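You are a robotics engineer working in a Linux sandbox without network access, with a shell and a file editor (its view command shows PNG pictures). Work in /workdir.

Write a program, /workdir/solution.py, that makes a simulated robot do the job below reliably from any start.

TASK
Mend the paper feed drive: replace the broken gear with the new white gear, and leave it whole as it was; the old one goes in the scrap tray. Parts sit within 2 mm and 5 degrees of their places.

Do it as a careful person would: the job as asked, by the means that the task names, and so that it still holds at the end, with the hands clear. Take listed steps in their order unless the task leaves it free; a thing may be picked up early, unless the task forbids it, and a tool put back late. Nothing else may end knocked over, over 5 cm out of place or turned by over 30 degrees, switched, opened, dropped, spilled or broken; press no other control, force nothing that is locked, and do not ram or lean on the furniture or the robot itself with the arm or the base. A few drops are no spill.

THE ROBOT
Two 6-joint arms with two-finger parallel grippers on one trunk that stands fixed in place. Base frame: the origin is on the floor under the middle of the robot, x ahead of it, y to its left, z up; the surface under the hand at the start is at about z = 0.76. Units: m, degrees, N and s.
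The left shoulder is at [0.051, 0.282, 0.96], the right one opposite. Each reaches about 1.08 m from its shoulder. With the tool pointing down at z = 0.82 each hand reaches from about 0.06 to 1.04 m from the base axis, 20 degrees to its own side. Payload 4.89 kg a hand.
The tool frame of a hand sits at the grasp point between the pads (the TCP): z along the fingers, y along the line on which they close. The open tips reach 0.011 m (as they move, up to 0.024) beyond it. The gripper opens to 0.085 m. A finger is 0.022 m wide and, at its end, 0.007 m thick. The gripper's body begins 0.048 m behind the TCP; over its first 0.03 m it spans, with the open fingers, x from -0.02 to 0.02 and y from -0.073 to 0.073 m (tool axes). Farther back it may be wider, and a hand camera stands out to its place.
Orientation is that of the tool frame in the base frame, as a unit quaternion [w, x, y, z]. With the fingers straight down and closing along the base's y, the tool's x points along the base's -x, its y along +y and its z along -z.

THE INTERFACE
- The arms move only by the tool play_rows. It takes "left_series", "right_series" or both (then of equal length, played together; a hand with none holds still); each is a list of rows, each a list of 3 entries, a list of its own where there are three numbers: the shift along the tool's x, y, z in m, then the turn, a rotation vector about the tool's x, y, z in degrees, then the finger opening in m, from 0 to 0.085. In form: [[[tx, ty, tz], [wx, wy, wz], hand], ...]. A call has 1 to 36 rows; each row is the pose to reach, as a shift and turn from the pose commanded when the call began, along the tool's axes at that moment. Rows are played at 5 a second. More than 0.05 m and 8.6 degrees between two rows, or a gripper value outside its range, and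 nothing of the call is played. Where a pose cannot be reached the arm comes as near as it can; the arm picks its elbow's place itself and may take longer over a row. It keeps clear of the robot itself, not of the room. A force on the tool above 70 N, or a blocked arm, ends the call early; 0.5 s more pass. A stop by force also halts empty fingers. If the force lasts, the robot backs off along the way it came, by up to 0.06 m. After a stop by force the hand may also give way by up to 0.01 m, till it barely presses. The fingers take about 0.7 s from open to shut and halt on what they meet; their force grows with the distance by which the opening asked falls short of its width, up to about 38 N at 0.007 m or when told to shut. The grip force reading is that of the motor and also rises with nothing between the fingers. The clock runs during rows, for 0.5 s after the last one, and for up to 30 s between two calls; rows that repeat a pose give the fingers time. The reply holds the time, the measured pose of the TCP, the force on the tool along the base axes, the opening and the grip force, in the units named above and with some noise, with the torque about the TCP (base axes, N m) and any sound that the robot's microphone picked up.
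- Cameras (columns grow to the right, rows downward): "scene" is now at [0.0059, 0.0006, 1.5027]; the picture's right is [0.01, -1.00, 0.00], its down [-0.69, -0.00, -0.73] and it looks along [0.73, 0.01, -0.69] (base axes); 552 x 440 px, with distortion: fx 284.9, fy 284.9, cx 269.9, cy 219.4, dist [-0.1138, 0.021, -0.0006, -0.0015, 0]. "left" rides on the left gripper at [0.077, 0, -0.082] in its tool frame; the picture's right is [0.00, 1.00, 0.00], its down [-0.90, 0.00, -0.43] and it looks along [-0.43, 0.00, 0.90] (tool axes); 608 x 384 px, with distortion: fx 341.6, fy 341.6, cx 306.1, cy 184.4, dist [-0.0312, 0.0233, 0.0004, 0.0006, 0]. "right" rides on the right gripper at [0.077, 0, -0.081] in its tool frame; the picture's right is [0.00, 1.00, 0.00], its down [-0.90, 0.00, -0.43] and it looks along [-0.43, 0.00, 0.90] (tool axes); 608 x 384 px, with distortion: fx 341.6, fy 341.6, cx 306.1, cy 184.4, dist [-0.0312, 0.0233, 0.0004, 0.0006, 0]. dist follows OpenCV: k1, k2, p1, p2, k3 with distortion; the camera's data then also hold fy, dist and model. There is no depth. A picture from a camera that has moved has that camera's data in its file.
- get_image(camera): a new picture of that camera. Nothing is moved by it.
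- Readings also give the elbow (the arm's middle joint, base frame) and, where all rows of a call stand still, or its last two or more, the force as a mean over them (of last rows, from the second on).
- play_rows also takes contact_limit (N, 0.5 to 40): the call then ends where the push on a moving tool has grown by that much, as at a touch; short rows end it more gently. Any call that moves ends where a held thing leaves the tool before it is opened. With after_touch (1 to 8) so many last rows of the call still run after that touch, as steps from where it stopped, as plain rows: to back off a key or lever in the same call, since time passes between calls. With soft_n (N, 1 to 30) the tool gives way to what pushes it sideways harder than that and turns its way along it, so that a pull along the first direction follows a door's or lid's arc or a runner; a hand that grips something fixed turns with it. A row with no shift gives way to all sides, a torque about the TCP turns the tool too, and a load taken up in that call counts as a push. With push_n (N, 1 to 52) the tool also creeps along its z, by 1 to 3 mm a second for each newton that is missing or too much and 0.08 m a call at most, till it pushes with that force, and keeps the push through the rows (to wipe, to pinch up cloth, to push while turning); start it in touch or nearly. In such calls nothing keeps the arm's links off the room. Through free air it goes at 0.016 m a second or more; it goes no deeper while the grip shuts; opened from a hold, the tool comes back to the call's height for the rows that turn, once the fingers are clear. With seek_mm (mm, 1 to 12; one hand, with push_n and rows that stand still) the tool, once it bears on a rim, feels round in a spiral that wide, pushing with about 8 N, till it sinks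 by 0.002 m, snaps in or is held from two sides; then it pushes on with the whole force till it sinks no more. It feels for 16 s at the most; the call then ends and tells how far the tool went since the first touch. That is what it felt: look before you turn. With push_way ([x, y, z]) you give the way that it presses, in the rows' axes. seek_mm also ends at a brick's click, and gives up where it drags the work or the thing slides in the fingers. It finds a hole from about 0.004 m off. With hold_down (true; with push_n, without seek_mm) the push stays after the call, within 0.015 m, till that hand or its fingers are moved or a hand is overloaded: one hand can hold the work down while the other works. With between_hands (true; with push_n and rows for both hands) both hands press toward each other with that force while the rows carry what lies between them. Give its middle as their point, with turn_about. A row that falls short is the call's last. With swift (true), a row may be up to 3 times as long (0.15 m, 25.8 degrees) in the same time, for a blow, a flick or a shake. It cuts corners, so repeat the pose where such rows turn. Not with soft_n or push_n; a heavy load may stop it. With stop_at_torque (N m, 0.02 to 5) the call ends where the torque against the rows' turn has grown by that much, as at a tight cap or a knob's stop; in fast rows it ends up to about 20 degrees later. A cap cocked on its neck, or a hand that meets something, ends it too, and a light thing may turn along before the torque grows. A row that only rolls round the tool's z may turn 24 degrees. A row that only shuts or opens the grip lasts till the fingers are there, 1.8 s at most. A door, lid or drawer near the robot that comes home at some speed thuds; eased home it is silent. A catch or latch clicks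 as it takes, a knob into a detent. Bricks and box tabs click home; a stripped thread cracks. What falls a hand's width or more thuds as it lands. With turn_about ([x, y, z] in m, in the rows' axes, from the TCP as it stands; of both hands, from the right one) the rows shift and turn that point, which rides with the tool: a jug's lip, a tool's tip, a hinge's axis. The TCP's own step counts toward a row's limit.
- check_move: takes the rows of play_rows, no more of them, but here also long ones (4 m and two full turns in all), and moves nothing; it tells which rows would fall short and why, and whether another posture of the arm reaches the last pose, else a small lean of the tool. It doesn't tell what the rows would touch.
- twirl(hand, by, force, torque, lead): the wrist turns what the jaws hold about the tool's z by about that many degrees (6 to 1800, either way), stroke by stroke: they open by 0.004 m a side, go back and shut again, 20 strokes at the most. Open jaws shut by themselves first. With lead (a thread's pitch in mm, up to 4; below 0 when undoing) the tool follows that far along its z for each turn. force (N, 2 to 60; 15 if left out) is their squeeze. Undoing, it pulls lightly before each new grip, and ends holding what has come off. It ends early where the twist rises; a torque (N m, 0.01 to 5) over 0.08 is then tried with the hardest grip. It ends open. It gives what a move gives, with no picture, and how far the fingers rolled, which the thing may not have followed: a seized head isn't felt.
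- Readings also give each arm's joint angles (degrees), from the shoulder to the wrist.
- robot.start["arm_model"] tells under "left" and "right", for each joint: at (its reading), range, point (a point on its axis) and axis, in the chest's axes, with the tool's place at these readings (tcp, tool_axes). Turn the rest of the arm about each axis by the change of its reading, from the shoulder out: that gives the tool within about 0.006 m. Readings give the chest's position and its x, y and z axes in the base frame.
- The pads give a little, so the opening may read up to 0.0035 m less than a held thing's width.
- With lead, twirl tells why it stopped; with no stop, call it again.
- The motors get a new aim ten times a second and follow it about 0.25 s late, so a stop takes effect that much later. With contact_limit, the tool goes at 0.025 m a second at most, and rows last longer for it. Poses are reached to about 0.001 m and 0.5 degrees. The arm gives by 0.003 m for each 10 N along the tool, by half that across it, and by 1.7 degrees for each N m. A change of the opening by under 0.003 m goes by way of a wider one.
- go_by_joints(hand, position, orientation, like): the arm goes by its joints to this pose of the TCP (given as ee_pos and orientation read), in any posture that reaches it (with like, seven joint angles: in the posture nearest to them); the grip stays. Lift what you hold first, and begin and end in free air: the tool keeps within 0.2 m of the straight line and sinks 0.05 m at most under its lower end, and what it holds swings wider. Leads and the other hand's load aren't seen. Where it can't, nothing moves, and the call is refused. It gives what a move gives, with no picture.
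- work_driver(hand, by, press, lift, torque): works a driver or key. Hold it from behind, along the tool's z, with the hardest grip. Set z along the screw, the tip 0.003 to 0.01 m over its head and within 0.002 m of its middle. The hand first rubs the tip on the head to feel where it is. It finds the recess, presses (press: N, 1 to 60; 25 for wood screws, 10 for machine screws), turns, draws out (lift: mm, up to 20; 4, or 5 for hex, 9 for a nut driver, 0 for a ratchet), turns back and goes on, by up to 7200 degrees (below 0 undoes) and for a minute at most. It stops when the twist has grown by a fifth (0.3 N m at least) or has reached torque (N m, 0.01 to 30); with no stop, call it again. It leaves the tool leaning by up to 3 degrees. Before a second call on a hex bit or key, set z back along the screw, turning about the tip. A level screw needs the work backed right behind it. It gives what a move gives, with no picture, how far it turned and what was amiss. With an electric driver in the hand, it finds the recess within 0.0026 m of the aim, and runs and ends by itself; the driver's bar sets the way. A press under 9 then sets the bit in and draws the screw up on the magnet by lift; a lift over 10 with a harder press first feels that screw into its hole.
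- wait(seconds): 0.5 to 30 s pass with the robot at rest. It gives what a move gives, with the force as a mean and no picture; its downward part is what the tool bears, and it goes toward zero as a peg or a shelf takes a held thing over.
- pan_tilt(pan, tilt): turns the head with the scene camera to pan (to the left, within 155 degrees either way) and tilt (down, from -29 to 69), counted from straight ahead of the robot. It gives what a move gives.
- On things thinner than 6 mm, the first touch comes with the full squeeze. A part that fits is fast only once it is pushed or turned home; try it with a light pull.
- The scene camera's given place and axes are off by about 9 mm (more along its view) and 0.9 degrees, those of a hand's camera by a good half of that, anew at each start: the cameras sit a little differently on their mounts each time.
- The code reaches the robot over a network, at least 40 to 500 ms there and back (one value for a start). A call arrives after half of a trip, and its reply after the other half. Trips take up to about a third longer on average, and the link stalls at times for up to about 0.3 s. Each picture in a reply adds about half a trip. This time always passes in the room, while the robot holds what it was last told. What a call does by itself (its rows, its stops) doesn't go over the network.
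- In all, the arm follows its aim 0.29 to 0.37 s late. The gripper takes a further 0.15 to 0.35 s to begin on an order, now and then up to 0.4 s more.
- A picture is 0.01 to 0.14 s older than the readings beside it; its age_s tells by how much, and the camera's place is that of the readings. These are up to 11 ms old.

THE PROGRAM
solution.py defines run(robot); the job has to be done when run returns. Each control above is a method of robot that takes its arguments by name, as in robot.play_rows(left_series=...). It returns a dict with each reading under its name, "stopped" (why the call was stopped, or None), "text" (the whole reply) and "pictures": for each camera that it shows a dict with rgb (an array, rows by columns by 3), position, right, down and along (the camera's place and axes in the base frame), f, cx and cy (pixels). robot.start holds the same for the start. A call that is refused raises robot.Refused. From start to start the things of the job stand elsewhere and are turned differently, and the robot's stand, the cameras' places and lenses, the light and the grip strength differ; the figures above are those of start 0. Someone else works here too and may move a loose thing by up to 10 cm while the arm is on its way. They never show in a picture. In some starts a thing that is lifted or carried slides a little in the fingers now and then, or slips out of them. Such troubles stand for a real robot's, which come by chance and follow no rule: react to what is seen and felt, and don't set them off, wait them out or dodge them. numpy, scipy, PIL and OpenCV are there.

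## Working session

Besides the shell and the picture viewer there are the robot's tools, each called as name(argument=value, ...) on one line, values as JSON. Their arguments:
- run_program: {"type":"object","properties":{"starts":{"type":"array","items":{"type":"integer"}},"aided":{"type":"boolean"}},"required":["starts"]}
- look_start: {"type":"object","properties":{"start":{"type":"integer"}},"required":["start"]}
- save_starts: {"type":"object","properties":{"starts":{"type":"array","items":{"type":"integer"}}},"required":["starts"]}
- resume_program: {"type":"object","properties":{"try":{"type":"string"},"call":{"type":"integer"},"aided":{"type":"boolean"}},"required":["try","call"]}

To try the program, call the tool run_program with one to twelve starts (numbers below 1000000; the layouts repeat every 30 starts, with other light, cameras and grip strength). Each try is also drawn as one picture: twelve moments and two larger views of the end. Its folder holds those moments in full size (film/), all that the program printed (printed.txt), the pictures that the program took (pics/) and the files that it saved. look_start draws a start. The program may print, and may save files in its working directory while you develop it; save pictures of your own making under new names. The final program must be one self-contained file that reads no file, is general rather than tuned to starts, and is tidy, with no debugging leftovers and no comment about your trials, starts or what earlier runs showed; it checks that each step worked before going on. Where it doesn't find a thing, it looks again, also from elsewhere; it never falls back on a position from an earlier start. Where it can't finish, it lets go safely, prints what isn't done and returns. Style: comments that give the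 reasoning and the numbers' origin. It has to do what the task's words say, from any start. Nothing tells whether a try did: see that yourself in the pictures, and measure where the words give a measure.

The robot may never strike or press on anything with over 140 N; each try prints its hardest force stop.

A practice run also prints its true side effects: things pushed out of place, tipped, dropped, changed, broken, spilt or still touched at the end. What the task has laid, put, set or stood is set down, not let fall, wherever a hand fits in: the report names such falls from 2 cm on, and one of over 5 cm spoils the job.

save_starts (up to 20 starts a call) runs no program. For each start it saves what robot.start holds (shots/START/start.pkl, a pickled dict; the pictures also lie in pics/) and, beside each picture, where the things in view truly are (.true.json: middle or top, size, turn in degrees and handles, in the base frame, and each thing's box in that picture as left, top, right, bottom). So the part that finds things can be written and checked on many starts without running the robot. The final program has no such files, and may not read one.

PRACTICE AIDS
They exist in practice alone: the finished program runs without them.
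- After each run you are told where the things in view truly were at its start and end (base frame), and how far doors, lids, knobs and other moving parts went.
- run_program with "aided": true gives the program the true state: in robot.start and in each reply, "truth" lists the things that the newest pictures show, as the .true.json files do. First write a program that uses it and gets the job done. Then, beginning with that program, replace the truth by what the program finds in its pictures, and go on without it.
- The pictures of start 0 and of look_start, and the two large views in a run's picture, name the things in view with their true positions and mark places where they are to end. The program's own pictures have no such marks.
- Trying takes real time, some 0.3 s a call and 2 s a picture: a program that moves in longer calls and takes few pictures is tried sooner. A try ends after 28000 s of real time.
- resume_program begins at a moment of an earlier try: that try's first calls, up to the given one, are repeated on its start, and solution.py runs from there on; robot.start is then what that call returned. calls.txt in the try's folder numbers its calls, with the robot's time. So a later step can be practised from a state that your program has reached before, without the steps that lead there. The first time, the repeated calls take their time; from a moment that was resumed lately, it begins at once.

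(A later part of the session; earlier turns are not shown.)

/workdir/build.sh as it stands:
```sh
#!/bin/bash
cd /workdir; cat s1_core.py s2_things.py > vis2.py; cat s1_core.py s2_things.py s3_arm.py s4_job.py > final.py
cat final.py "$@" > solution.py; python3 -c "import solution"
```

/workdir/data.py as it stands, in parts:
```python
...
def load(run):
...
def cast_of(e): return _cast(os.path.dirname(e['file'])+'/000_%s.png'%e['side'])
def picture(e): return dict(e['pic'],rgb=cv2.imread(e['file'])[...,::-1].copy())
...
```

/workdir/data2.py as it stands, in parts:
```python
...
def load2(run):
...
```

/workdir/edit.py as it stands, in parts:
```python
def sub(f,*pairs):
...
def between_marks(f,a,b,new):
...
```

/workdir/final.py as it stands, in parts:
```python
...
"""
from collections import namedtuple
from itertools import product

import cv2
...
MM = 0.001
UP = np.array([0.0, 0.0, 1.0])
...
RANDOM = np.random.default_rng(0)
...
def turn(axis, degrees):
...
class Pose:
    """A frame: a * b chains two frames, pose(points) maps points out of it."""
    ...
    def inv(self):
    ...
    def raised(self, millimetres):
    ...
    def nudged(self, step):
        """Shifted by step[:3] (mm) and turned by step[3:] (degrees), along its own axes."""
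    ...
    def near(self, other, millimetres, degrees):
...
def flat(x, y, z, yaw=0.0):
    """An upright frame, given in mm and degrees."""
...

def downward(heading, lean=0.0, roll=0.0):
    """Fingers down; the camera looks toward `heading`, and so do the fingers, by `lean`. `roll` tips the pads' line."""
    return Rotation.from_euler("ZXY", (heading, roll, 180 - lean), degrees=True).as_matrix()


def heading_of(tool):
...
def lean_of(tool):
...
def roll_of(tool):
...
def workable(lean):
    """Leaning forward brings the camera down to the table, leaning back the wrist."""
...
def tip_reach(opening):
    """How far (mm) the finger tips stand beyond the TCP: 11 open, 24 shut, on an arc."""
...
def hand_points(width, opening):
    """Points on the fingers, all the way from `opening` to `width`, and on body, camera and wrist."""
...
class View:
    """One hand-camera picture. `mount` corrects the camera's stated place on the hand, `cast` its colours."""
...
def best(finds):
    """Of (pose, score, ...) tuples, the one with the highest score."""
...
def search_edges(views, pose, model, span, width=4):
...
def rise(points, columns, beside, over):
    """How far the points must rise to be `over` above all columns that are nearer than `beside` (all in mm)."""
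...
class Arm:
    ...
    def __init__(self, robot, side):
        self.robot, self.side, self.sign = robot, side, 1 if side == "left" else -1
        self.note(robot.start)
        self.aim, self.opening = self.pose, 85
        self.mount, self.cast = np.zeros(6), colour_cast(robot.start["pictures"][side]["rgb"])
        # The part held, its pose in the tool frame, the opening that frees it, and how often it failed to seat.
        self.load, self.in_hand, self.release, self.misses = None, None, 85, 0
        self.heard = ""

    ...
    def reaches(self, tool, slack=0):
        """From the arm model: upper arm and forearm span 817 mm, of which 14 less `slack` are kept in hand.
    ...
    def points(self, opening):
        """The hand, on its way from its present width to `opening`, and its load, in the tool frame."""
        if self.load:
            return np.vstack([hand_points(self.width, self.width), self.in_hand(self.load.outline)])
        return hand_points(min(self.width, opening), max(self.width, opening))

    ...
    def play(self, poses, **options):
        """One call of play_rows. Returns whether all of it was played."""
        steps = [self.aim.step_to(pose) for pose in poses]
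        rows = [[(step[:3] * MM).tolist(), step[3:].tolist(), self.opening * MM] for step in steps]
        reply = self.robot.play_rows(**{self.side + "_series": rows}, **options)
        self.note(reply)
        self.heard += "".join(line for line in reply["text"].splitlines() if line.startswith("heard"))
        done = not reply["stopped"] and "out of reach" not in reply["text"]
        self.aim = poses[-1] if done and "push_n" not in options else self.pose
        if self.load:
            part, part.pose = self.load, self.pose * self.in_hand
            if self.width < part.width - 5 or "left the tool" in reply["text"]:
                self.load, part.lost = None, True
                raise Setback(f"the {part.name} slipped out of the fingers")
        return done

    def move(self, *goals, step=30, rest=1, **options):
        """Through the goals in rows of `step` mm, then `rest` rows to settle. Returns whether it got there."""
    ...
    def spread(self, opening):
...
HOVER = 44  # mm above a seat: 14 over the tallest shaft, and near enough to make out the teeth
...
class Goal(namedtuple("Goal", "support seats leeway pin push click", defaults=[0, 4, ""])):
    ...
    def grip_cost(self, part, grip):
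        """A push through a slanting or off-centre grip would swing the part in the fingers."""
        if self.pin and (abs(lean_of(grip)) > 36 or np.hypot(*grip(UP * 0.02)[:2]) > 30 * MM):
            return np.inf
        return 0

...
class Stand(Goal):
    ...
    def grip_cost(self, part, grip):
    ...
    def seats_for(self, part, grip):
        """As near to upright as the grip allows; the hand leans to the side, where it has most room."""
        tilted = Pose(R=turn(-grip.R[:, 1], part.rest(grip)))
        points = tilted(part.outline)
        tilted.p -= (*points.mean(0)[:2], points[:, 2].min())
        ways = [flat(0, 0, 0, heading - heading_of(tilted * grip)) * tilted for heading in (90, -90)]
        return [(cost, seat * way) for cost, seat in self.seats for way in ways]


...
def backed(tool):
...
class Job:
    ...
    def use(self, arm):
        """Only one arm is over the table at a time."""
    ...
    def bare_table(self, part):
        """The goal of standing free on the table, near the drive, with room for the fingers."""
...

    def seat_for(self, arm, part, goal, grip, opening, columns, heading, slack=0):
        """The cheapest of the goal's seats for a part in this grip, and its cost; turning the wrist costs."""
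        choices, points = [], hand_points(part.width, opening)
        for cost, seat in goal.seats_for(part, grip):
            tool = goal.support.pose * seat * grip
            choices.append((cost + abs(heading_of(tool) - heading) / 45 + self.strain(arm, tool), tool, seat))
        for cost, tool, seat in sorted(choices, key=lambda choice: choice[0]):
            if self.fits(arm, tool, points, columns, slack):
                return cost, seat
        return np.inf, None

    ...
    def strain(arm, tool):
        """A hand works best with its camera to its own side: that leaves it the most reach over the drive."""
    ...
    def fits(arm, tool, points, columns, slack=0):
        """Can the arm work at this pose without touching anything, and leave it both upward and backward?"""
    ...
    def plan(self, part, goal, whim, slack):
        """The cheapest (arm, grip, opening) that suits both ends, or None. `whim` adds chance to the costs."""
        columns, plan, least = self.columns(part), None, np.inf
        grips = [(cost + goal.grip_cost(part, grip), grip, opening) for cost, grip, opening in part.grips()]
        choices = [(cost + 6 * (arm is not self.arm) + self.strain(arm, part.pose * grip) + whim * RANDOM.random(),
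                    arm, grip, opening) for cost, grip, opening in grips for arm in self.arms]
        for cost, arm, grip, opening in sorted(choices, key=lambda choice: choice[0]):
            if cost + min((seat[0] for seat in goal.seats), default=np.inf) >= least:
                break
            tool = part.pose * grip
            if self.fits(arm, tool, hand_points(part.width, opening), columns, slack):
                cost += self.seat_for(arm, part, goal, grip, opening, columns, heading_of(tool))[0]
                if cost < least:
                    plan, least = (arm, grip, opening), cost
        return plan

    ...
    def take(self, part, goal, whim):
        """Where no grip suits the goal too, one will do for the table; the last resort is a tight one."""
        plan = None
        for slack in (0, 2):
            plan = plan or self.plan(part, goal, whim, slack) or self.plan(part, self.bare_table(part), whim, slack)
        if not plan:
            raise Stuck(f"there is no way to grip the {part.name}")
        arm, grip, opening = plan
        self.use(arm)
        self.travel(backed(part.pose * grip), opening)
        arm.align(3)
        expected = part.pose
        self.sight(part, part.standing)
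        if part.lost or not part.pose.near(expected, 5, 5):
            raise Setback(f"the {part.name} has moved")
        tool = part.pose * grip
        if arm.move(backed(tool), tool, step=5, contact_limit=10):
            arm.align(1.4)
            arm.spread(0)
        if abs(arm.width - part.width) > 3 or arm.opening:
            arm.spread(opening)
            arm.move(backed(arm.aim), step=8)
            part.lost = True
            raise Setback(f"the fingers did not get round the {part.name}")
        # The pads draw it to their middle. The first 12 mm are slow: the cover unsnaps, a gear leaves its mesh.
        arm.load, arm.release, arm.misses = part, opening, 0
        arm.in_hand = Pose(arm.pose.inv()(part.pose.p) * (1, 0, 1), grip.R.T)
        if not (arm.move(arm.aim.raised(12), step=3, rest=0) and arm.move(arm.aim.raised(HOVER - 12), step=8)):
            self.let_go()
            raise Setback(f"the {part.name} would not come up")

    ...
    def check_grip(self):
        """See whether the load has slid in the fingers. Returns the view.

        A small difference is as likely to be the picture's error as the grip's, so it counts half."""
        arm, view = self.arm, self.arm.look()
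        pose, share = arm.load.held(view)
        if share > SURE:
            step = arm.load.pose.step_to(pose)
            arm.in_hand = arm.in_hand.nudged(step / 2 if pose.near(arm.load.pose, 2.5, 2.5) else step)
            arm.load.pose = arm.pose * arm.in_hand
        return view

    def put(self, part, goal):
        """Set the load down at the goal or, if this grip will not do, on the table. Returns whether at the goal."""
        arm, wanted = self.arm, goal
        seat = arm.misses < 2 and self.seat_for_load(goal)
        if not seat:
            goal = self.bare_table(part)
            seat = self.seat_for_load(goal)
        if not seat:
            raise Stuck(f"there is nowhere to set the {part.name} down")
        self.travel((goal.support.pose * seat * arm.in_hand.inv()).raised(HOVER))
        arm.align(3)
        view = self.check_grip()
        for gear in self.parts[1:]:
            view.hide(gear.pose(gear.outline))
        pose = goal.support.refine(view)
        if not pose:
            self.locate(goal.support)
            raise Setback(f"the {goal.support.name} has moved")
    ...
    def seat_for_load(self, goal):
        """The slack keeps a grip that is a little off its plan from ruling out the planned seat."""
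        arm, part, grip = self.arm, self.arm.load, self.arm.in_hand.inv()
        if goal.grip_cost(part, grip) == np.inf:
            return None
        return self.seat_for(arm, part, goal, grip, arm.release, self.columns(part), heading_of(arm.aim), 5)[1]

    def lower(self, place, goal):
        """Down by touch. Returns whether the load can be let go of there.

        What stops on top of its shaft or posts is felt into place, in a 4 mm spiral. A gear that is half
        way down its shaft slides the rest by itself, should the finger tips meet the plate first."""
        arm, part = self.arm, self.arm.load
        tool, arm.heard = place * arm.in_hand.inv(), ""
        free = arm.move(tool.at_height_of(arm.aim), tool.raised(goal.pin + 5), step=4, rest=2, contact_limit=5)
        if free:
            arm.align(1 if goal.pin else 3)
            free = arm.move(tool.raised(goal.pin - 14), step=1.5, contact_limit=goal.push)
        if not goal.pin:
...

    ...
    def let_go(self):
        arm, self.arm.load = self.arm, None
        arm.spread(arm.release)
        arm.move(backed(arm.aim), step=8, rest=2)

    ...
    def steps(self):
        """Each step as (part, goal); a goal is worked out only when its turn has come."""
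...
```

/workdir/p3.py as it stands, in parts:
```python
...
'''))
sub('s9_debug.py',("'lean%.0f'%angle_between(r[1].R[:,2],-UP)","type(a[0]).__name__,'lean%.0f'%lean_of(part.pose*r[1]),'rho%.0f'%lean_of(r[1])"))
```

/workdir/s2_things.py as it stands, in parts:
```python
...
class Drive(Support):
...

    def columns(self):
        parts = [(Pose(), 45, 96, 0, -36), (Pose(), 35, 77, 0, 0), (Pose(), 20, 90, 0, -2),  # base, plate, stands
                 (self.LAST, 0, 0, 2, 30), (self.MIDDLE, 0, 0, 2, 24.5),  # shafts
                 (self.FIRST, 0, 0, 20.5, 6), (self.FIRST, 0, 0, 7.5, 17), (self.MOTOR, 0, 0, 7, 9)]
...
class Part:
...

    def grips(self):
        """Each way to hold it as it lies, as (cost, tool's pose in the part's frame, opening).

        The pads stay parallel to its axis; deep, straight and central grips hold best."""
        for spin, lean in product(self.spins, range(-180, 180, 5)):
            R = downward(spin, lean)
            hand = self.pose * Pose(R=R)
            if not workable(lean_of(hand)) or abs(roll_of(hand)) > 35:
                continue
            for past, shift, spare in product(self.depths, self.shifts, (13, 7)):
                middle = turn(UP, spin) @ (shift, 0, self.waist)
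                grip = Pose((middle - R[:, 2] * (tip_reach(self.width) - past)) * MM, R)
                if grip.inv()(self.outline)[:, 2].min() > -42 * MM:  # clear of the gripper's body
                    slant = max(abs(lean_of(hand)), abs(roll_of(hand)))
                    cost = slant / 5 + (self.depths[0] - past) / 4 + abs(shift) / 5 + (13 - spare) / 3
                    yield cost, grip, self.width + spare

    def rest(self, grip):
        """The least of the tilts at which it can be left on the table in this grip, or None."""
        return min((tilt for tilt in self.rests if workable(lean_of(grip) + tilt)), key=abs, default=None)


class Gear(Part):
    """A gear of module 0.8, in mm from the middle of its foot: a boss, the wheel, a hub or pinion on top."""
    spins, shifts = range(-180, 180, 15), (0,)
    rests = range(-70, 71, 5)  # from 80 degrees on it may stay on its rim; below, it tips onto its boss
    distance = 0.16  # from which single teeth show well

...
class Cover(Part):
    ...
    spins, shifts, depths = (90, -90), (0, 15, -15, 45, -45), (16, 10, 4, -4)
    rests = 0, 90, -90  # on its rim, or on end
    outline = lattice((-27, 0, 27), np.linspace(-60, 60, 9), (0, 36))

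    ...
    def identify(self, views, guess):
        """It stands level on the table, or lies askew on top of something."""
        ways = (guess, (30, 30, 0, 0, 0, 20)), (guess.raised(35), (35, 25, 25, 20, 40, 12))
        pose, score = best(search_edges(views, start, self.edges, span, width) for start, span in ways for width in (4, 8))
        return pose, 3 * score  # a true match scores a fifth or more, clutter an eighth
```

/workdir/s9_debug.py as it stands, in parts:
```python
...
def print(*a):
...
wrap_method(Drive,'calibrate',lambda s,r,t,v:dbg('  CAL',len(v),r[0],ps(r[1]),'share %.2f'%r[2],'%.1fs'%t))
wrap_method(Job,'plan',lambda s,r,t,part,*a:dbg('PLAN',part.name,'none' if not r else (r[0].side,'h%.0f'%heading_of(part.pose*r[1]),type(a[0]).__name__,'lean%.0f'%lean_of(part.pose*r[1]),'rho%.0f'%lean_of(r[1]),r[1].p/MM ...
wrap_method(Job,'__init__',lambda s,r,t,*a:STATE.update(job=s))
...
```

View /workdir/pics/z1.png

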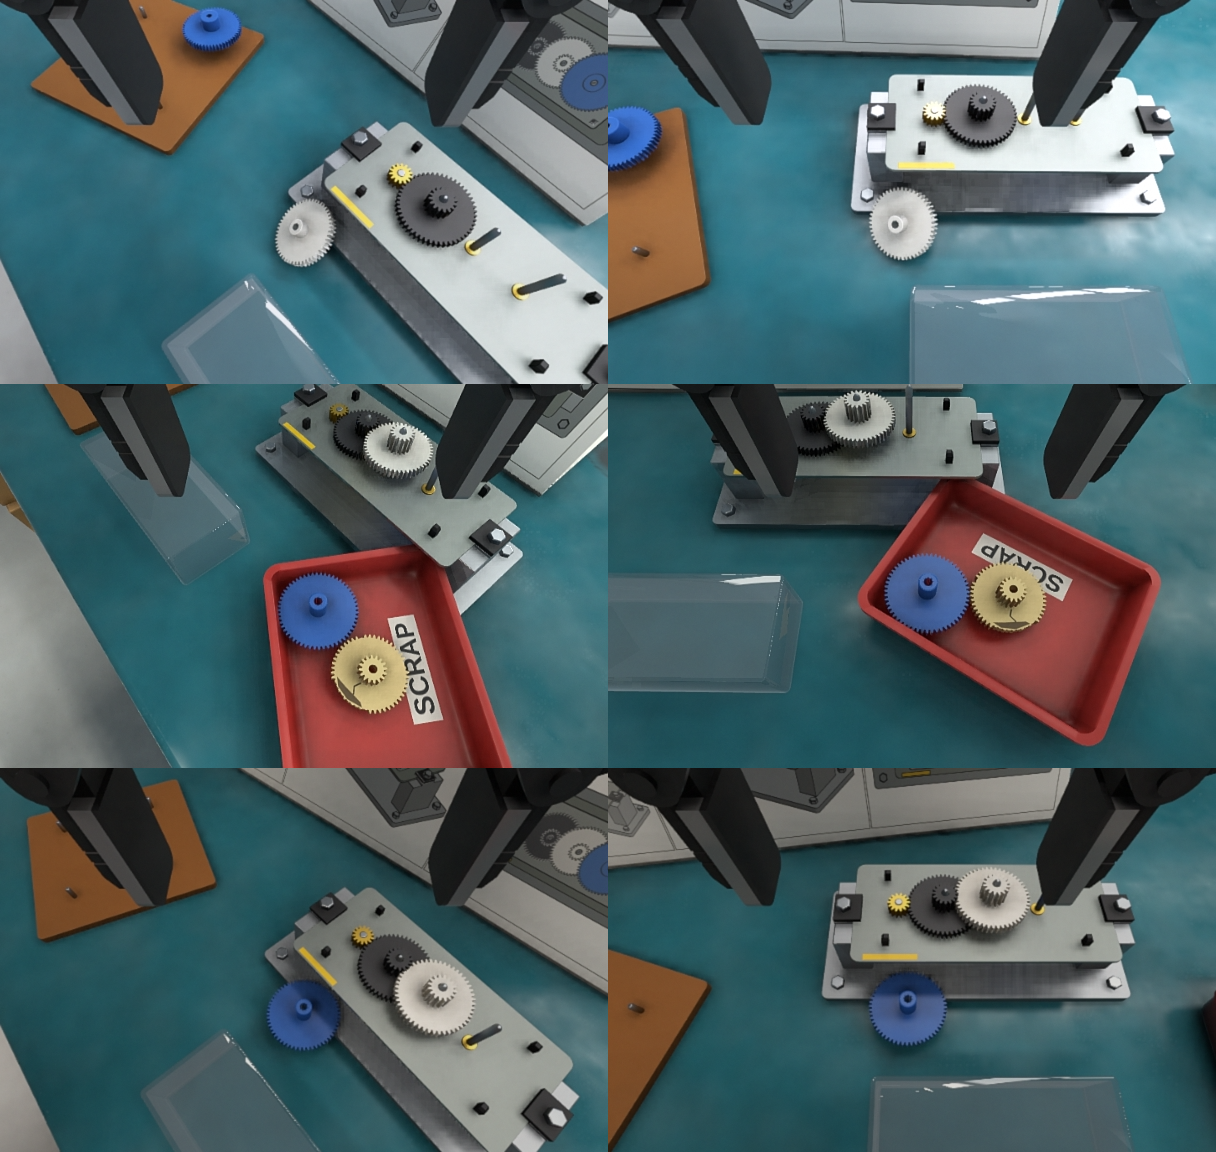

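```bash
cd /workdir && grep -l -i -E "left the tool|thud" runs/*/calls.txt runs/*/printed.txt runs/*/debug.txt 2>/dev/null | head -40; echo; grep -h -i -E "left the tool|slid" runs/01[0-8]*/printed.txt runs/01[0-8]*/debug.txt runs/019*/debug.txt runs/02[0-3]*/debug.txt 2>/dev/null | cut -c1-220 | head -20; grep -E "^(##|PLAN|  pic [0-9]+ (glimpses|identify))" runs/024_start63/debug.txt | tail -n 22 | cut -c1-200
```

```text
runs/013_start5/printed.txt
runs/013_start8/printed.txt
runs/014_start14/debug.txt

   l carry t 163.1 p [0.7363 0.0773 0.8696] err [0. 0. 0.] F [-1.   0.4  0.6] T [-0.12 -0.08  0.01] w 0.0 ['stopped in row 8 (left hand): the held thing left the tool; the commanded pose is now the ']
   l carry t 149.2 p [0.7399 0.1002 0.8684] err [0. 0. 0.] F [ 0.2 -0.8  0.5] T [0.08 0.   0.01] w 0.0 ['stopped in row 13 (left hand): the held thing left the tool; the commanded pose is now the']
   r carry t 29.5 p [ 0.7635 -0.0789  0.8208] err [0. 0. 0.] F [ 0.3 -0.2  0.7] T [-0.02  0.02  0.  ] w 0.0001 ['stopped in row 10 (right hand): the held thing left the tool; the commanded pose is now th']
## Done: take the cover off.
PLAN blue gear ('left', 'h-90', 'Goal', 'lean0', 'rho0', array([-0.0,  0.0, 23.2]), 56.800000000000004) 1.2s
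## Done: take the blue gear off.
PLAN broken gear ('left', 'h-90', 'Goal', 'lean0', 'rho0', array([-0.0,  0.0, 23.9]), 52.0) 0.2s
## Done: scrap the broken gear.
PLAN white gear ('left', 'h-91', 'Goal', 'lean0', 'rho0', array([-0.0,  0.0, 23.9]), 52.0) 0.2s
## Done: fit the white gear.
PLAN blue gear ('left', 'h-91', 'Goal', 'lean0', 'rho0', array([-0.0,  0.0, 23.2]), 56.800000000000004) 0.3s
## Done: refit the blue gear.
PLAN cover ('left', 'h-90', 'Goal', 'lean0', 'rho0', array([-0.0,  0.0, 25.5]), 67) 0.1s
## DROP cover [707.1  15.4 818.6] yaw -0.2 tilt 0.0 {'centre': [0.705, 0.025, 0.794], 'yaw': -70.0, 'tilt': 15}
## Going on from a fresh look: dropped.
  pic 28 glimpses cover [[607.0, 103.0, 760.0], [707.0, 15.0, 760.0]] [0.705, 0.025, 0.794] 1.1s
  pic 31 identify cover [606.2 123.5 774.1] yaw 0.3 tilt 20.6 share 0.19 step [-101.2  107.8  -44.5    9.3  -18.4    2.0] err [-104.4   95.6   -3.0] true tilt 15 yaw 20.0 7.8s
  pic 34 identify cover [702.0  24.3 785.0] yaw 12.7 tilt 8.4 share 0.25 step [ -5.2   8.9 -33.6   3.5  -7.7  13.0] err [-5.3 -2.0  8.8] true tilt 15 yaw 20.0 6.7s
  pic 35 glimpses cover [[799.0, 99.0, 760.0], [707.0, 15.0, 760.0]] [0.705, 0.025, 0.794] 1.1s
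  pic 38 identify cover [806.6 116.0 774.9] yaw -1.3 tilt 25.6 share 0.30 step [ 99.2 100.9 -43.7  -5.1 -25.1  -2.2] err [94.0 92.7 -2.8] true tilt 15 yaw 20.0 8.0s
  pic 41 identify cover [700.1  27.9 776.8] yaw 11.0 tilt 16.7 share 0.21 step [ -7.1  12.5 -41.8  16.3  -3.7  11.8] err [-5.6 -2.2  0.1] true tilt 15 yaw 20.0 6.8s
  pic 42 glimpses cover [[707.0, 15.0, 760.0], [707.0, 15.0, 760.0]] [0.705, 0.025, 0.794] 0.9s
  pic 45 identify cover [705.2  29.4 777.0] yaw 18.3 tilt 14.7 share 0.55 step [ -1.9  14.0 -41.6  14.1  -4.4  19.1] err [-0.4 -0.1  0.4] true tilt 15 yaw 20.0 7.4s
PLAN cover ('left', 'h-72', 'Goal', 'lean-3', 'rho10', array([-0.0,  0.6, 25.5]), 67) 0.1s
## Done: refit the cover.
```

```bash
cd /workdir && cat > p6.py <<'E'
from edit import *
sub('s1_core.py',
("from collections import namedtuple\n","from collections import namedtuple\nfrom dataclasses import dataclass\n"),
('''def downward(heading,''','''@dataclass
class Grip:
    """The tool's pose in a part's frame, the width between the pads, and the opening that frees it (mm)."""
    pose: Pose
    width: float
    opening: float


def downward(heading,'''))
between_marks('s2_things.py','    def grips(self):','class Gear(Part):','''    def grips(self):
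        """Each way to hold it as it lies, as (cost, grip).

        The pads stay parallel to its axis; deep, straight and central grips hold best."""
        for spin, lean in product(self.spins, range(-180, 180, 5)):
            R = downward(spin, lean)
            hand = self.pose * Pose(R=R)
            if not workable(lean_of(hand)) or abs(roll_of(hand)) > 35:
                continue
            slant = max(abs(lean_of(hand)), abs(roll_of(hand)))
            for (cost, width, height, past), shift, spare in product(self.bites(lean), self.shifts, (13, 7)):
                middle = turn(UP, spin) @ (shift, 0, height)
                pose = Pose((middle - R[:, 2] * (tip_reach(width) - past)) * MM, R)
                if pose.inv()(self.outline)[:, 2].min() > -42 * MM:  # clear of the gripper's body
                    yield cost + slant / 5 + abs(shift) / 5 + (13 - spare) / 3, Grip(pose, width, width + spare)

    def bites(self, lean):
        """Where the pads may bite: cost, its width there, the height, and how far the tips go past that."""
        return [((self.depths[0] - past) / 4, self.width, self.waist, past) for past in self.depths]

    def rest(self, grip):
        """The least of the tilts at which it can be left on the table in this grip, or None."""
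        return min((tilt for tilt in self.rests if workable(lean_of(grip.pose) + tilt)), key=abs, default=None)


''')
sub('s2_things.py',
("    rests = range(-70, 71, 5)  # from 80 degrees on it may stay on its rim; below, it tips onto its boss\n",
 "    rests = *range(-70, 71, 5), 180  # up to 70 degrees it tips onto its boss; beyond, it may stay on its rim\n"),
('''    def columns(self):
        tops = self.pose(self.outline)[:, 2] / MM
''','''    def bites(self, lean):
        """Where there is no room round the wheel, hub or boss will do; they are 9 to 12 thick."""
        ends = {0: self.face + 2, -180: self.under - 2}
        return super().bites(lean) + ([(12, 10, ends[lean], 0)] if lean in ends else [])

    def columns(self):
        tops = self.pose(self.outline)[:, 2] / MM
'''),
("    rests = 0, 90, -90  # on its rim, or on end\n","    rests = 0, 90, -90, 180  # on its rim, on end or on its roof\n"),
('''    def columns(self):
        parts = [(Pose(), 45, 96''','''    def way_out(self, part):
        """The shift that draws a gear out from under the plate's edge, should it have rolled there."""
        x, y, z = self.pose.inv()(part.pose.p) / MM
        return self.pose.R[:, 0] * np.sign(x) * max(0, 62 - abs(x)) * MM * (z < -10 and abs(y) < 100)

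    def columns(self):
        parts = [(Pose(), 45, 96'''),
("""        pose, score = best(search_edges(views, start, self.edges, span, width) for start, span in ways for width in (4, 8))
        return pose, 3 * score  # a true match scores a fifth or more, clutter an eighth
""","""        finds = []
        for (start, span), width in product(ways, (4, 8)):
            rough, _ = search_edges(views, start, self.edges, span, width)
            finds.append(search_edges(views, rough, self.edges, np.minimum(span, 9)))
        pose, score = best(finds)
        return pose, 3 * score  # a true match scores a fifth or more, clutter an eighth
"""),
("(35, 25, 25, 20, 40, 12))","(35, 25, 25, 20, 40, 20))"))
sub('s3_arm.py',
("""        # The part held, its pose in the tool frame, the opening that frees it, and how often it failed to seat.
        self.load, self.in_hand, self.release, self.misses = None, None, 85, 0
""","""        # The part held, the grip on it, and how often it failed to seat in this grip.
        self.load, self.grip, self.misses = None, None, 0
"""),
("self.in_hand(self.load.outline)","self.grip.pose.inv()(self.load.outline)"),
("""            part, part.pose = self.load, self.pose * self.in_hand
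            if self.width < part.width - 5 or""","""            part, part.pose = self.load, self.pose * self.grip.pose.inv()
            if self.width < self.grip.width - 5 or"""))
sub('s4_job.py',
("(abs(lean_of(grip)) > 36 or np.hypot(*grip(UP * 0.02)[:2]) > 30 * MM)","(abs(lean_of(grip.pose)) > 36 or np.hypot(*grip.pose(UP * 0.02)[:2]) > 30 * MM)"),
("turn(-grip.R[:, 1], part.rest(grip))","turn(-grip.pose.R[:, 1], part.rest(grip))"),
("heading_of(tilted * grip))","heading_of(tilted * grip.pose))"),
("def seat_for(self, arm, part, goal, grip, opening, columns, heading, slack=0):","def seat_for(self, arm, part, goal, grip, columns, heading, slack=0):"),
("[], hand_points(part.width, opening)","[], hand_points(grip.width, grip.opening)"),
("tool = goal.support.pose * seat * grip\n","tool = goal.support.pose * seat * grip.pose\n"),
("The cheapest (arm, grip, opening) that","The cheapest (arm, grip) that"),
("""        grips = [(cost + goal.grip_cost(part, grip), grip, opening) for cost, grip, opening in part.grips()]
        choices = [(cost + 6 * (arm is not self.arm) + self.strain(arm, part.pose * grip) + whim * RANDOM.random(),
                    arm, grip, opening) for cost, grip, opening in grips for arm in self.arms]
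        for cost, arm, grip, opening in sorted(choices, key=lambda choice: choice[0]):
""","""        grips = [(cost + goal.grip_cost(part, grip), grip, part.pose * grip.pose) for cost, grip in part.grips()]
        choices = [(cost + 6 * (arm is not self.arm) + self.strain(arm, tool) + whim * RANDOM.random(), arm, grip, tool)
                   for cost, grip, tool in grips for arm in self.arms]
        for cost, arm, grip, tool in sorted(choices, key=lambda choice: choice[0]):
"""),
("""            tool = part.pose * grip
            if self.fits(arm, tool, hand_points(part.width, opening), columns, slack):
                cost += self.seat_for(arm, part, goal, grip, opening, columns, heading_of(tool))[0]
                if cost < least:
                    plan, least = (arm, grip, opening), cost
""","""            if self.fits(arm, tool, hand_points(grip.width, grip.opening), columns, slack):
                cost += self.seat_for(arm, part, goal, grip, columns, heading_of(tool))[0]
                if cost < least:
                    plan, least = (arm, grip), cost
"""),
("        arm, grip, opening = plan\n","        arm, grip = plan\n"),
("backed(part.pose * grip), opening)","backed(part.pose * grip.pose), grip.opening)"),
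("        tool = part.pose * grip\n","        tool = part.pose * grip.pose\n"),
("""        if abs(arm.width - part.width) > 3 or arm.opening:
            arm.spread(opening)
""","""        if abs(arm.width - grip.width) > 3.5 or arm.opening:
            arm.spread(grip.opening)
"""),
("""        arm.load, arm.release, arm.misses = part, opening, 0
        arm.in_hand = Pose(arm.pose.inv()(part.pose.p) * (1, 0, 1), grip.R.T)
        if not (arm.move(arm.aim.raised(12), step=3, rest=0) and arm.move(arm.aim.raised(HOVER - 12), step=8)):
""","""        grip.pose = Pose(arm.pose.inv()(part.pose.p) * (1, 0, 1), grip.pose.R.T).inv()
        arm.load, arm.grip, arm.misses = part, grip, 0
        clear = Pose(self.drive.way_out(part)) * arm.aim
        if not (arm.move(clear.raised(12), step=3, rest=0) and arm.move(clear.raised(HOVER), step=8)):
"""),
("""            arm.in_hand = arm.in_hand.nudged(step / 2 if pose.near(arm.load.pose, 2.5, 2.5) else step)
            arm.load.pose = arm.pose * arm.in_hand
""","""            arm.load.pose = arm.load.pose.nudged(step / 2 if pose.near(arm.load.pose, 2.5, 2.5) else step)
            arm.grip.pose = arm.load.pose.inv() * arm.pose
"""),
("(goal.support.pose * seat * arm.in_hand.inv())","(goal.support.pose * seat * arm.grip.pose)"),
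("""        arm, part, grip = self.arm, self.arm.load, self.arm.in_hand.inv()
        if goal.grip_cost(part, grip) == np.inf:
            return None
        return self.seat_for(arm, part, goal, grip, arm.release, self.columns(part), heading_of(arm.aim), 5)[1]
""","""        arm, part = self.arm, self.arm.load
        if goal.grip_cost(part, arm.grip) == np.inf:
            return None
        return self.seat_for(arm, part, goal, arm.grip, self.columns(part), heading_of(arm.aim), 5)[1]
"""),
("place * arm.in_hand.inv(), \"\"","place * arm.grip.pose, \"\""),
("arm.spread(arm.release)","arm.spread(arm.grip.opening)"))
sub('s9_debug.py',("(r[0].side,'h%.0f'%heading_of(part.pose*r[1]),type(a[0]).__name__,'lean%.0f'%lean_of(part.pose*r[1]),'rho%.0f'%lean_of(r[1]),r[1].p/MM,r[2])",
 "' '.join(map(str,(r[0].side,'h%.0f'%heading_of(part.pose*r[1].pose),type(a[0]).__name__,'lean%.0f'%lean_of(part.pose*r[1].pose),'roll%.0f'%roll_of(part.pose*r[1].pose),'rho%.0f'%lean_of(r[1].pose),r[1].pose.p/MM,'w%.0f/%.0f'%(r[1].width,r[1].opening))))"))
E
python3 p6.py && ./build.sh s9_debug.py s9_drop.py && grep -n "in_hand\|release" final.py; cat > sim.py <<'E'
# offline planning harness: a Job with the poses of a logged run
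from data2 import *
import final as F, time
class Fake:
    def __init__(s,run):
        s.start={'pictures':{k:{'rgb':cv2.imread(run+'/pics/000_%s.png'%k)[...,::-1]} for k in('left','right')}}
        for k,y in(('left',.5),('right',-.5)):
            s.start.update({k+'_orientation':[0,0,1,0],k+'_ee_pos':[.5,y,1.08],k+'_grip_width':.085,k+'_ft_force':[0,0,0]})
def job_at(run,n=-1):
    L=load2(run); job=F.Job(Fake(run)); e=L[n]
    for t in job.parts+job.supports: t.pose=F.Pose(*e['poses'][t.name])
    mounts={x['side']:x['mount'] for x in L}
    ov=[x for x in L[:9] if 'survey' in x['by'] and 'calibrate' not in x['by'] and 'locate' not in x['by']][:3]
    job.overviews=[F.View(picture(x),x['w'],mounts[x['side']],cast_of(x)) for x in ov]
    job.arm=job.arms[e['side']=='right']
    return job,L
def ps(part,r,goal=None):
    if not r: return 'none'
    t=part.pose*r[1].pose
    return '%s h%.0f lean%.0f roll%.0f rho%.0f w%.0f/%.0f rest %s'%(r[0].side,F.heading_of(t),F.lean_of(t),F.roll_of(t),F.lean_of(r[1].pose),r[1].width,r[1].opening,part.rest(r[1]))
def chain(job,part,goal,n=5):
    out=[]
    for k in range(n):
        t0=time.time(); plan=None
        for slack in(0,2):
            for g in (goal,job.bare_table(part)):
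                if not plan: plan,used=job.plan(part,g,k//2,slack),g
        out.append('[%s %.1fs]'%(ps(part,plan),time.time()-t0))
        if not plan: return False,out
        arm,grip=plan; job.arm=arm
        seat=job.seat_for(arm,part,used,grip,job.columns(part),F.heading_of(part.pose*grip.pose))[1]
        part.pose=used.support.pose*seat
        if used is goal: return True,out
        if isinstance(part,F.Gear) and 1<part.pose.tilt<80: part.pose=F.flat(*part.pose.p[:2]/MM,760)
    return False,out
if __name__=='__main__':
    for s,name in((61,'white gear'),(66,'blue gear'),(67,'blue gear')):
        job,L=job_at('runs/024_start%d'%s); part=next(p for p in job.parts if p.name==name)
        part.pose=F.Pose(*L[-1]['after'][name][:2])
        goal=list(job.steps())[3 if name[0]=='w' else 4][1]
        print(s,job.drive.way_out(part)/MM,*chain(job,part,goal))
E
python3 sim.py
```

```text
61 [-5.67  0.04 -0.  ] False ['[none 1.5s]']
66 [-0. -0. -0.] True ['[left h-45 lean2 roll2 rho-180 w10/17 rest 180 6.3s]', '[right h90 lean45 roll-0 rho-135 w44/57 rest 65 2.3s]', '[right h90 lean0 roll0 rho0 w44/57 rest 0 0.6s]']
67 [-12.27  -0.     0.  ] False ['[none 2.6s]']
```

```bash
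cd /workdir && cat > z6.py <<'E'
from sim import *
for s,name in((61,'white gear'),(67,'blue gear')):
    job,L=job_at('runs/024_start%d'%s); part=next(p for p in job.parts if p.name==name)
    part.pose=F.Pose(*L[-1]['after'][name][:2]); cols=job.columns(part); tab=job.bare_table(part); print(len(tab.seats),job.drive.pose.p,part.pose.p)
    for cost,g in part.grips():
        if g.width==10:
            t=part.pose*g.pose; P=t(F.hand_points(g.width,g.opening))
            bad=[i for i in range(len(cols)) if F.rise(P,cols[i:i+1],.5,-1)]
            print(s,'h%.0f lean %.0f roll %.0f'%(F.heading_of(t),F.lean_of(t),F.roll_of(t)),g.opening,[a.reaches(t) for a in job.arms],bad)
E
python3 z6.py
```

```text
0 [0.74 0.12 0.8 ] [0.68 0.19 0.78]
61 h-7 lean 27 roll -25 23 [np.True_, np.True_] []
61 h-7 lean 27 roll -25 17 [np.True_, np.True_] []
61 h-21 lean 33 roll -18 23 [np.True_, np.True_] []
61 h-21 lean 33 roll -18 17 [np.True_, np.True_] []
61 h-33 lean 35 roll -9 23 [np.True_, np.True_] []
61 h-33 lean 35 roll -9 17 [np.True_, np.True_] []
61 h-46 lean 37 roll -0 23 [np.True_, np.True_] [2]
61 h-46 lean 37 roll -0 17 [np.True_, np.True_] []
61 h-58 lean 36 roll 8 23 [np.True_, np.True_] [2]
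61 h-58 lean 36 roll 8 17 [np.True_, np.True_] []
61 h-70 lean 33 roll 17 23 [np.True_, np.True_] []
61 h-70 lean 33 roll 17 17 [np.True_, np.True_] []
61 h-84 lean 28 roll 25 23 [np.True_, np.True_] []
61 h-84 lean 28 roll 25 17 [np.True_, np.True_] []
61 h-100 lean 21 roll 31 23 [np.True_, np.True_] [2]
61 h-100 lean 21 roll 31 17 [np.True_, np.True_] []
61 h-117 lean 11 roll 35 23 [np.True_, np.True_] [2]
61 h-117 lean 11 roll 35 17 [np.True_, np.True_] []
61 h-171 lean -20 roll 31 23 [np.False_, np.False_] []
61 h-171 lean -20 roll 31 17 [np.False_, np.False_] []
61 h173 lean -27 roll 25 23 [np.False_, np.False_] []
61 h173 lean -27 roll 25 17 [np.False_, np.False_] []
61 h159 lean -33 roll 18 23 [np.False_, np.False_] []
61 h159 lean -33 roll 18 17 [np.False_, np.False_] []
61 h147 lean -35 roll 9 23 [np.False_, np.False_] []
61 h147 lean -35 roll 9 17 [np.False_, np.False_] []
61 h134 lean -37 roll 0 23 [np.True_, np.True_] [2]
61 h134 lean -37 roll 0 17 [np.True_, np.True_] []
61 h122 lean -36 roll -8 23 [np.True_, np.True_] [2]
61 h122 lean -36 roll -8 17 [np.True_, np.True_] []
61 h110 lean -33 roll -17 23 [np.True_, np.True_] []
61 h110 lean -33 roll -17 17 [np.True_, np.True_] []
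61 h96 lean -28 roll -25 23 [np.True_, np.True_] []
61 h96 lean -28 roll -25 17 [np.True_, np.True_] []
61 h80 lean -21 roll -31 23 [np.True_, np.True_] [2]
61 h80 lean -21 roll -31 17 [np.True_, np.True_] []
61 h63 lean -11 roll -35 23 [np.True_, np.True_] [2]
61 h63 lean -11 roll -35 17 [np.True_, np.True_] []
61 h9 lean 20 roll -31 23 [np.True_, np.True_] []
61 h9 lean 20 roll -31 17 [np.True_, np.True_] []
0 [0.84 0.12 0.8 ] [0.79 0.16 0.79]
67 h0 lean -0 roll -0 23 [np.True_, np.False_] []
67 h0 lean -0 roll -0 17 [np.True_, np.False_] []
67 h-15 lean -0 roll -0 23 [np.True_, np.False_] [2]
67 h-15 lean -0 roll -0 17 [np.True_, np.False_] [2]
67 h-30 lean 0 roll -0 23 [np.True_, np.False_] [2]
67 h-30 lean 0 roll -0 17 [np.True_, np.False_] [2]
67 h-45 lean 0 roll -0 23 [np.True_, np.False_] [2]
67 h-45 lean 0 roll -0 17 [np.True_, np.False_] [2]
67 h-60 lean 0 roll -0 23 [np.True_, np.False_] [2]
67 h-60 lean 0 roll -0 17 [np.True_, np.False_] [2]
67 h-75 lean 0 roll -0 23 [np.True_, np.False_] [2]
67 h-75 lean 0 roll -0 17 [np.True_, np.False_] [2]
67 h-90 lean 0 roll -0 23 [np.True_, np.False_] [2]
67 h-90 lean 0 roll -0 17 [np.True_, np.False_] [2]
67 h-105 lean 0 roll -0 23 [np.True_, np.False_] [2]
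67 h-105 lean 0 roll -0 17 [np.True_, np.False_] [2]
67 h-120 lean 0 roll 0 23 [np.True_, np.False_] [2]
67 h-120 lean 0 roll 0 17 [np.True_, np.False_] [2]
67 h-135 lean 0 roll 0 23 [np.True_, np.False_] [2]
67 h-135 lean 0 roll 0 17 [np.True_, np.False_] [2]
67 h-150 lean 0 roll 0 23 [np.False_, np.False_] [2]
67 h-150 lean 0 roll 0 17 [np.False_, np.False_] [2]
67 h-165 lean 0 roll 0 23 [np.False_, np.False_] [2]
67 h-165 lean 0 roll 0 17 [np.False_, np.False_] [2]
67 h-180 lean 0 roll 0 23 [np.False_, np.False_] []
67 h-180 lean 0 roll 0 17 [np.False_, np.False_] []
67 h165 lean 0 roll 0 23 [np.False_, np.False_] [2]
67 h165 lean 0 roll 0 17 [np.False_, np.False_] [2]
67 h150 lean -0 roll 0 23 [np.False_, np.False_] [2]
67 h150 lean -0 roll 0 17 [np.False_, np.False_] [2]
67 h135 lean -0 roll 0 23 [np.True_, np.False_] [2]
67 h135 lean -0 roll 0 17 [np.True_, np.False_] [2]
67 h120 lean -0 roll 0 23 [np.True_, np.False_] [2]
67 h120 lean -0 roll 0 17 [np.True_, np.False_] [2]
67 h105 lean -0 roll 0 23 [np.True_, np.False_] [2]
67 h105 lean -0 roll 0 17 [np.True_, np.False_] [2]
67 h90 lean -0 roll 0 23 [np.True_, np.False_] [2]
67 h90 lean -0 roll 0 17 [np.True_, np.False_] [2]
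67 h75 lean -0 roll 0 23 [np.True_, np.False_] [2]
67 h75 lean -0 roll 0 17 [np.True_, np.False_] [2]
67 h60 lean -0 roll -0 23 [np.True_, np.False_] [2]
67 h60 lean -0 roll -0 17 [np.True_, np.False_] [2]
67 h45 lean -0 roll -0 23 [np.True_, np.False_] [2]
67 h45 lean -0 roll -0 17 [np.True_, np.False_] [2]
67 h30 lean -0 roll -0 23 [np.True_, np.False_] [2]
67 h30 lean -0 roll -0 17 [np.True_, np.False_] [2]
67 h15 lean -0 roll -0 23 [np.True_, np.False_] [2]
67 h15 lean -0 roll -0 17 [np.True_, np.False_] [2]
```

```bash
cd /workdir && cat > z7.py <<'E'
from sim import *
import matplotlib; matplotlib.use('Agg')
for run in sorted(glob.glob('runs/02[234]_*')):
    try: job,L=job_at(run,11)
    except Exception as e: print(run,'skip'); continue
    tab=job.bare_table(job.cover)
    print(run[5:],(job.drive.pose.p/MM).round()[:2],len(tab.seats),[(round(c,1),(s.p[:2]/MM).round().tolist()) for c,s in tab.seats[:2]])
E
sed -i 's/import matplotlib.*//' z7.py; sed -i "s/for x in L}/for x in L}/" sim.py; python3 z7.py
```

```text
022_start35 [789. -30.] 49 [(np.float64(2.4), [-120.0, 0.0]), (np.float64(2.4), [-120.0, -15.0])]
022_start36 [790. 120.] 60 [(np.float64(3.0), [-120.0, 90.0]), (np.float64(3.2), [-120.0, 105.0])]
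022_start37 [839. 120.] 41 [(np.float64(2.4), [-120.0, 0.0]), (np.float64(2.4), [-120.0, -15.0])]
022_start38 [740. 120.] 31 [(np.float64(2.4), [-120.0, 0.0]), (np.float64(2.4), [-120.0, -15.0])]
022_start39 [839.  20.] 60 [(np.float64(3.8), [-120.0, -150.0]), (np.float64(3.9), [-15.0, -195.0])]
022_start40 [740.  19.] 19 [(np.float64(2.4), [-120.0, 0.0]), (np.float64(2.4), [-120.0, -15.0])]
022_start41 [790.  70.] 60 [(np.float64(2.4), [-120.0, 0.0]), (np.float64(2.4), [-120.0, -15.0])]
022_start42 [840. -79.] 60 [(np.float64(3.9), [-15.0, -195.0]), (np.float64(3.9), [-30.0, -195.0])]
runs/022_start43 skip
runs/022_start44 skip
022_start45 [740. -30.] 44 [(np.float64(2.5), [-120.0, 30.0]), (np.float64(2.6), [-120.0, 45.0])]
022_start46 [790.  20.] 51 [(np.float64(2.4), [-120.0, 0.0]), (np.float64(2.4), [-120.0, -15.0])]
023_start0 [789.  20.] 44 [(np.float64(2.4), [-120.0, 0.0]), (np.float64(2.4), [-120.0, -15.0])]
023_start1 [740. 120.] 20 [(np.float64(2.4), [-120.0, 0.0]), (np.float64(2.4), [-120.0, -15.0])]
023_start2 [840. -30.] 60 [(np.float64(2.4), [-120.0, 0.0]), (np.float64(2.4), [-120.0, -15.0])]
023_start39 [840.  20.] 60 [(np.float64(3.9), [-15.0, -195.0]), (np.float64(3.9), [-30.0, -195.0])]
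023_start43 [839. 120.] 43 [(np.float64(2.4), [-120.0, 0.0]), (np.float64(2.4), [-120.0, 15.0])]
023_start44 [889. -80.] 41 [(np.float64(2.4), [-120.0, 0.0]), (np.float64(2.4), [-120.0, -15.0])]
024_start60 [790.  21.] 40 [(np.float64(2.4), [-120.0, 0.0]), (np.float64(2.4), [-120.0, -15.0])]
024_start61 [740. 119.] 20 [(np.float64(2.4), [-120.0, 0.0]), (np.float64(2.4), [-120.0, -15.0])]
024_start62 [840. -30.] 60 [(np.float64(2.4), [-120.0, 0.0]), (np.float64(2.4), [-120.0, -15.0])]
024_start63 [790. 119.] 60 [(np.float64(3.8), [-120.0, -150.0]), (np.float64(3.9), [-15.0, -195.0])]
024_start64 [840. -30.] 60 [(np.float64(3.9), [-15.0, -195.0]), (np.float64(3.9), [-30.0, -195.0])]
024_start65 [791. -29.] 49 [(np.float64(2.4), [-120.0, 0.0]), (np.float64(2.4), [-120.0, -15.0])]
024_start66 [790. 120.] 60 [(np.float64(3.0), [-120.0, 90.0]), (np.float64(3.2), [-120.0, 105.0])]
024_start67 [840. 120.] 42 [(np.float64(2.4), [-120.0, 0.0]), (np.float64(2.4), [-120.0, -15.0])]
```

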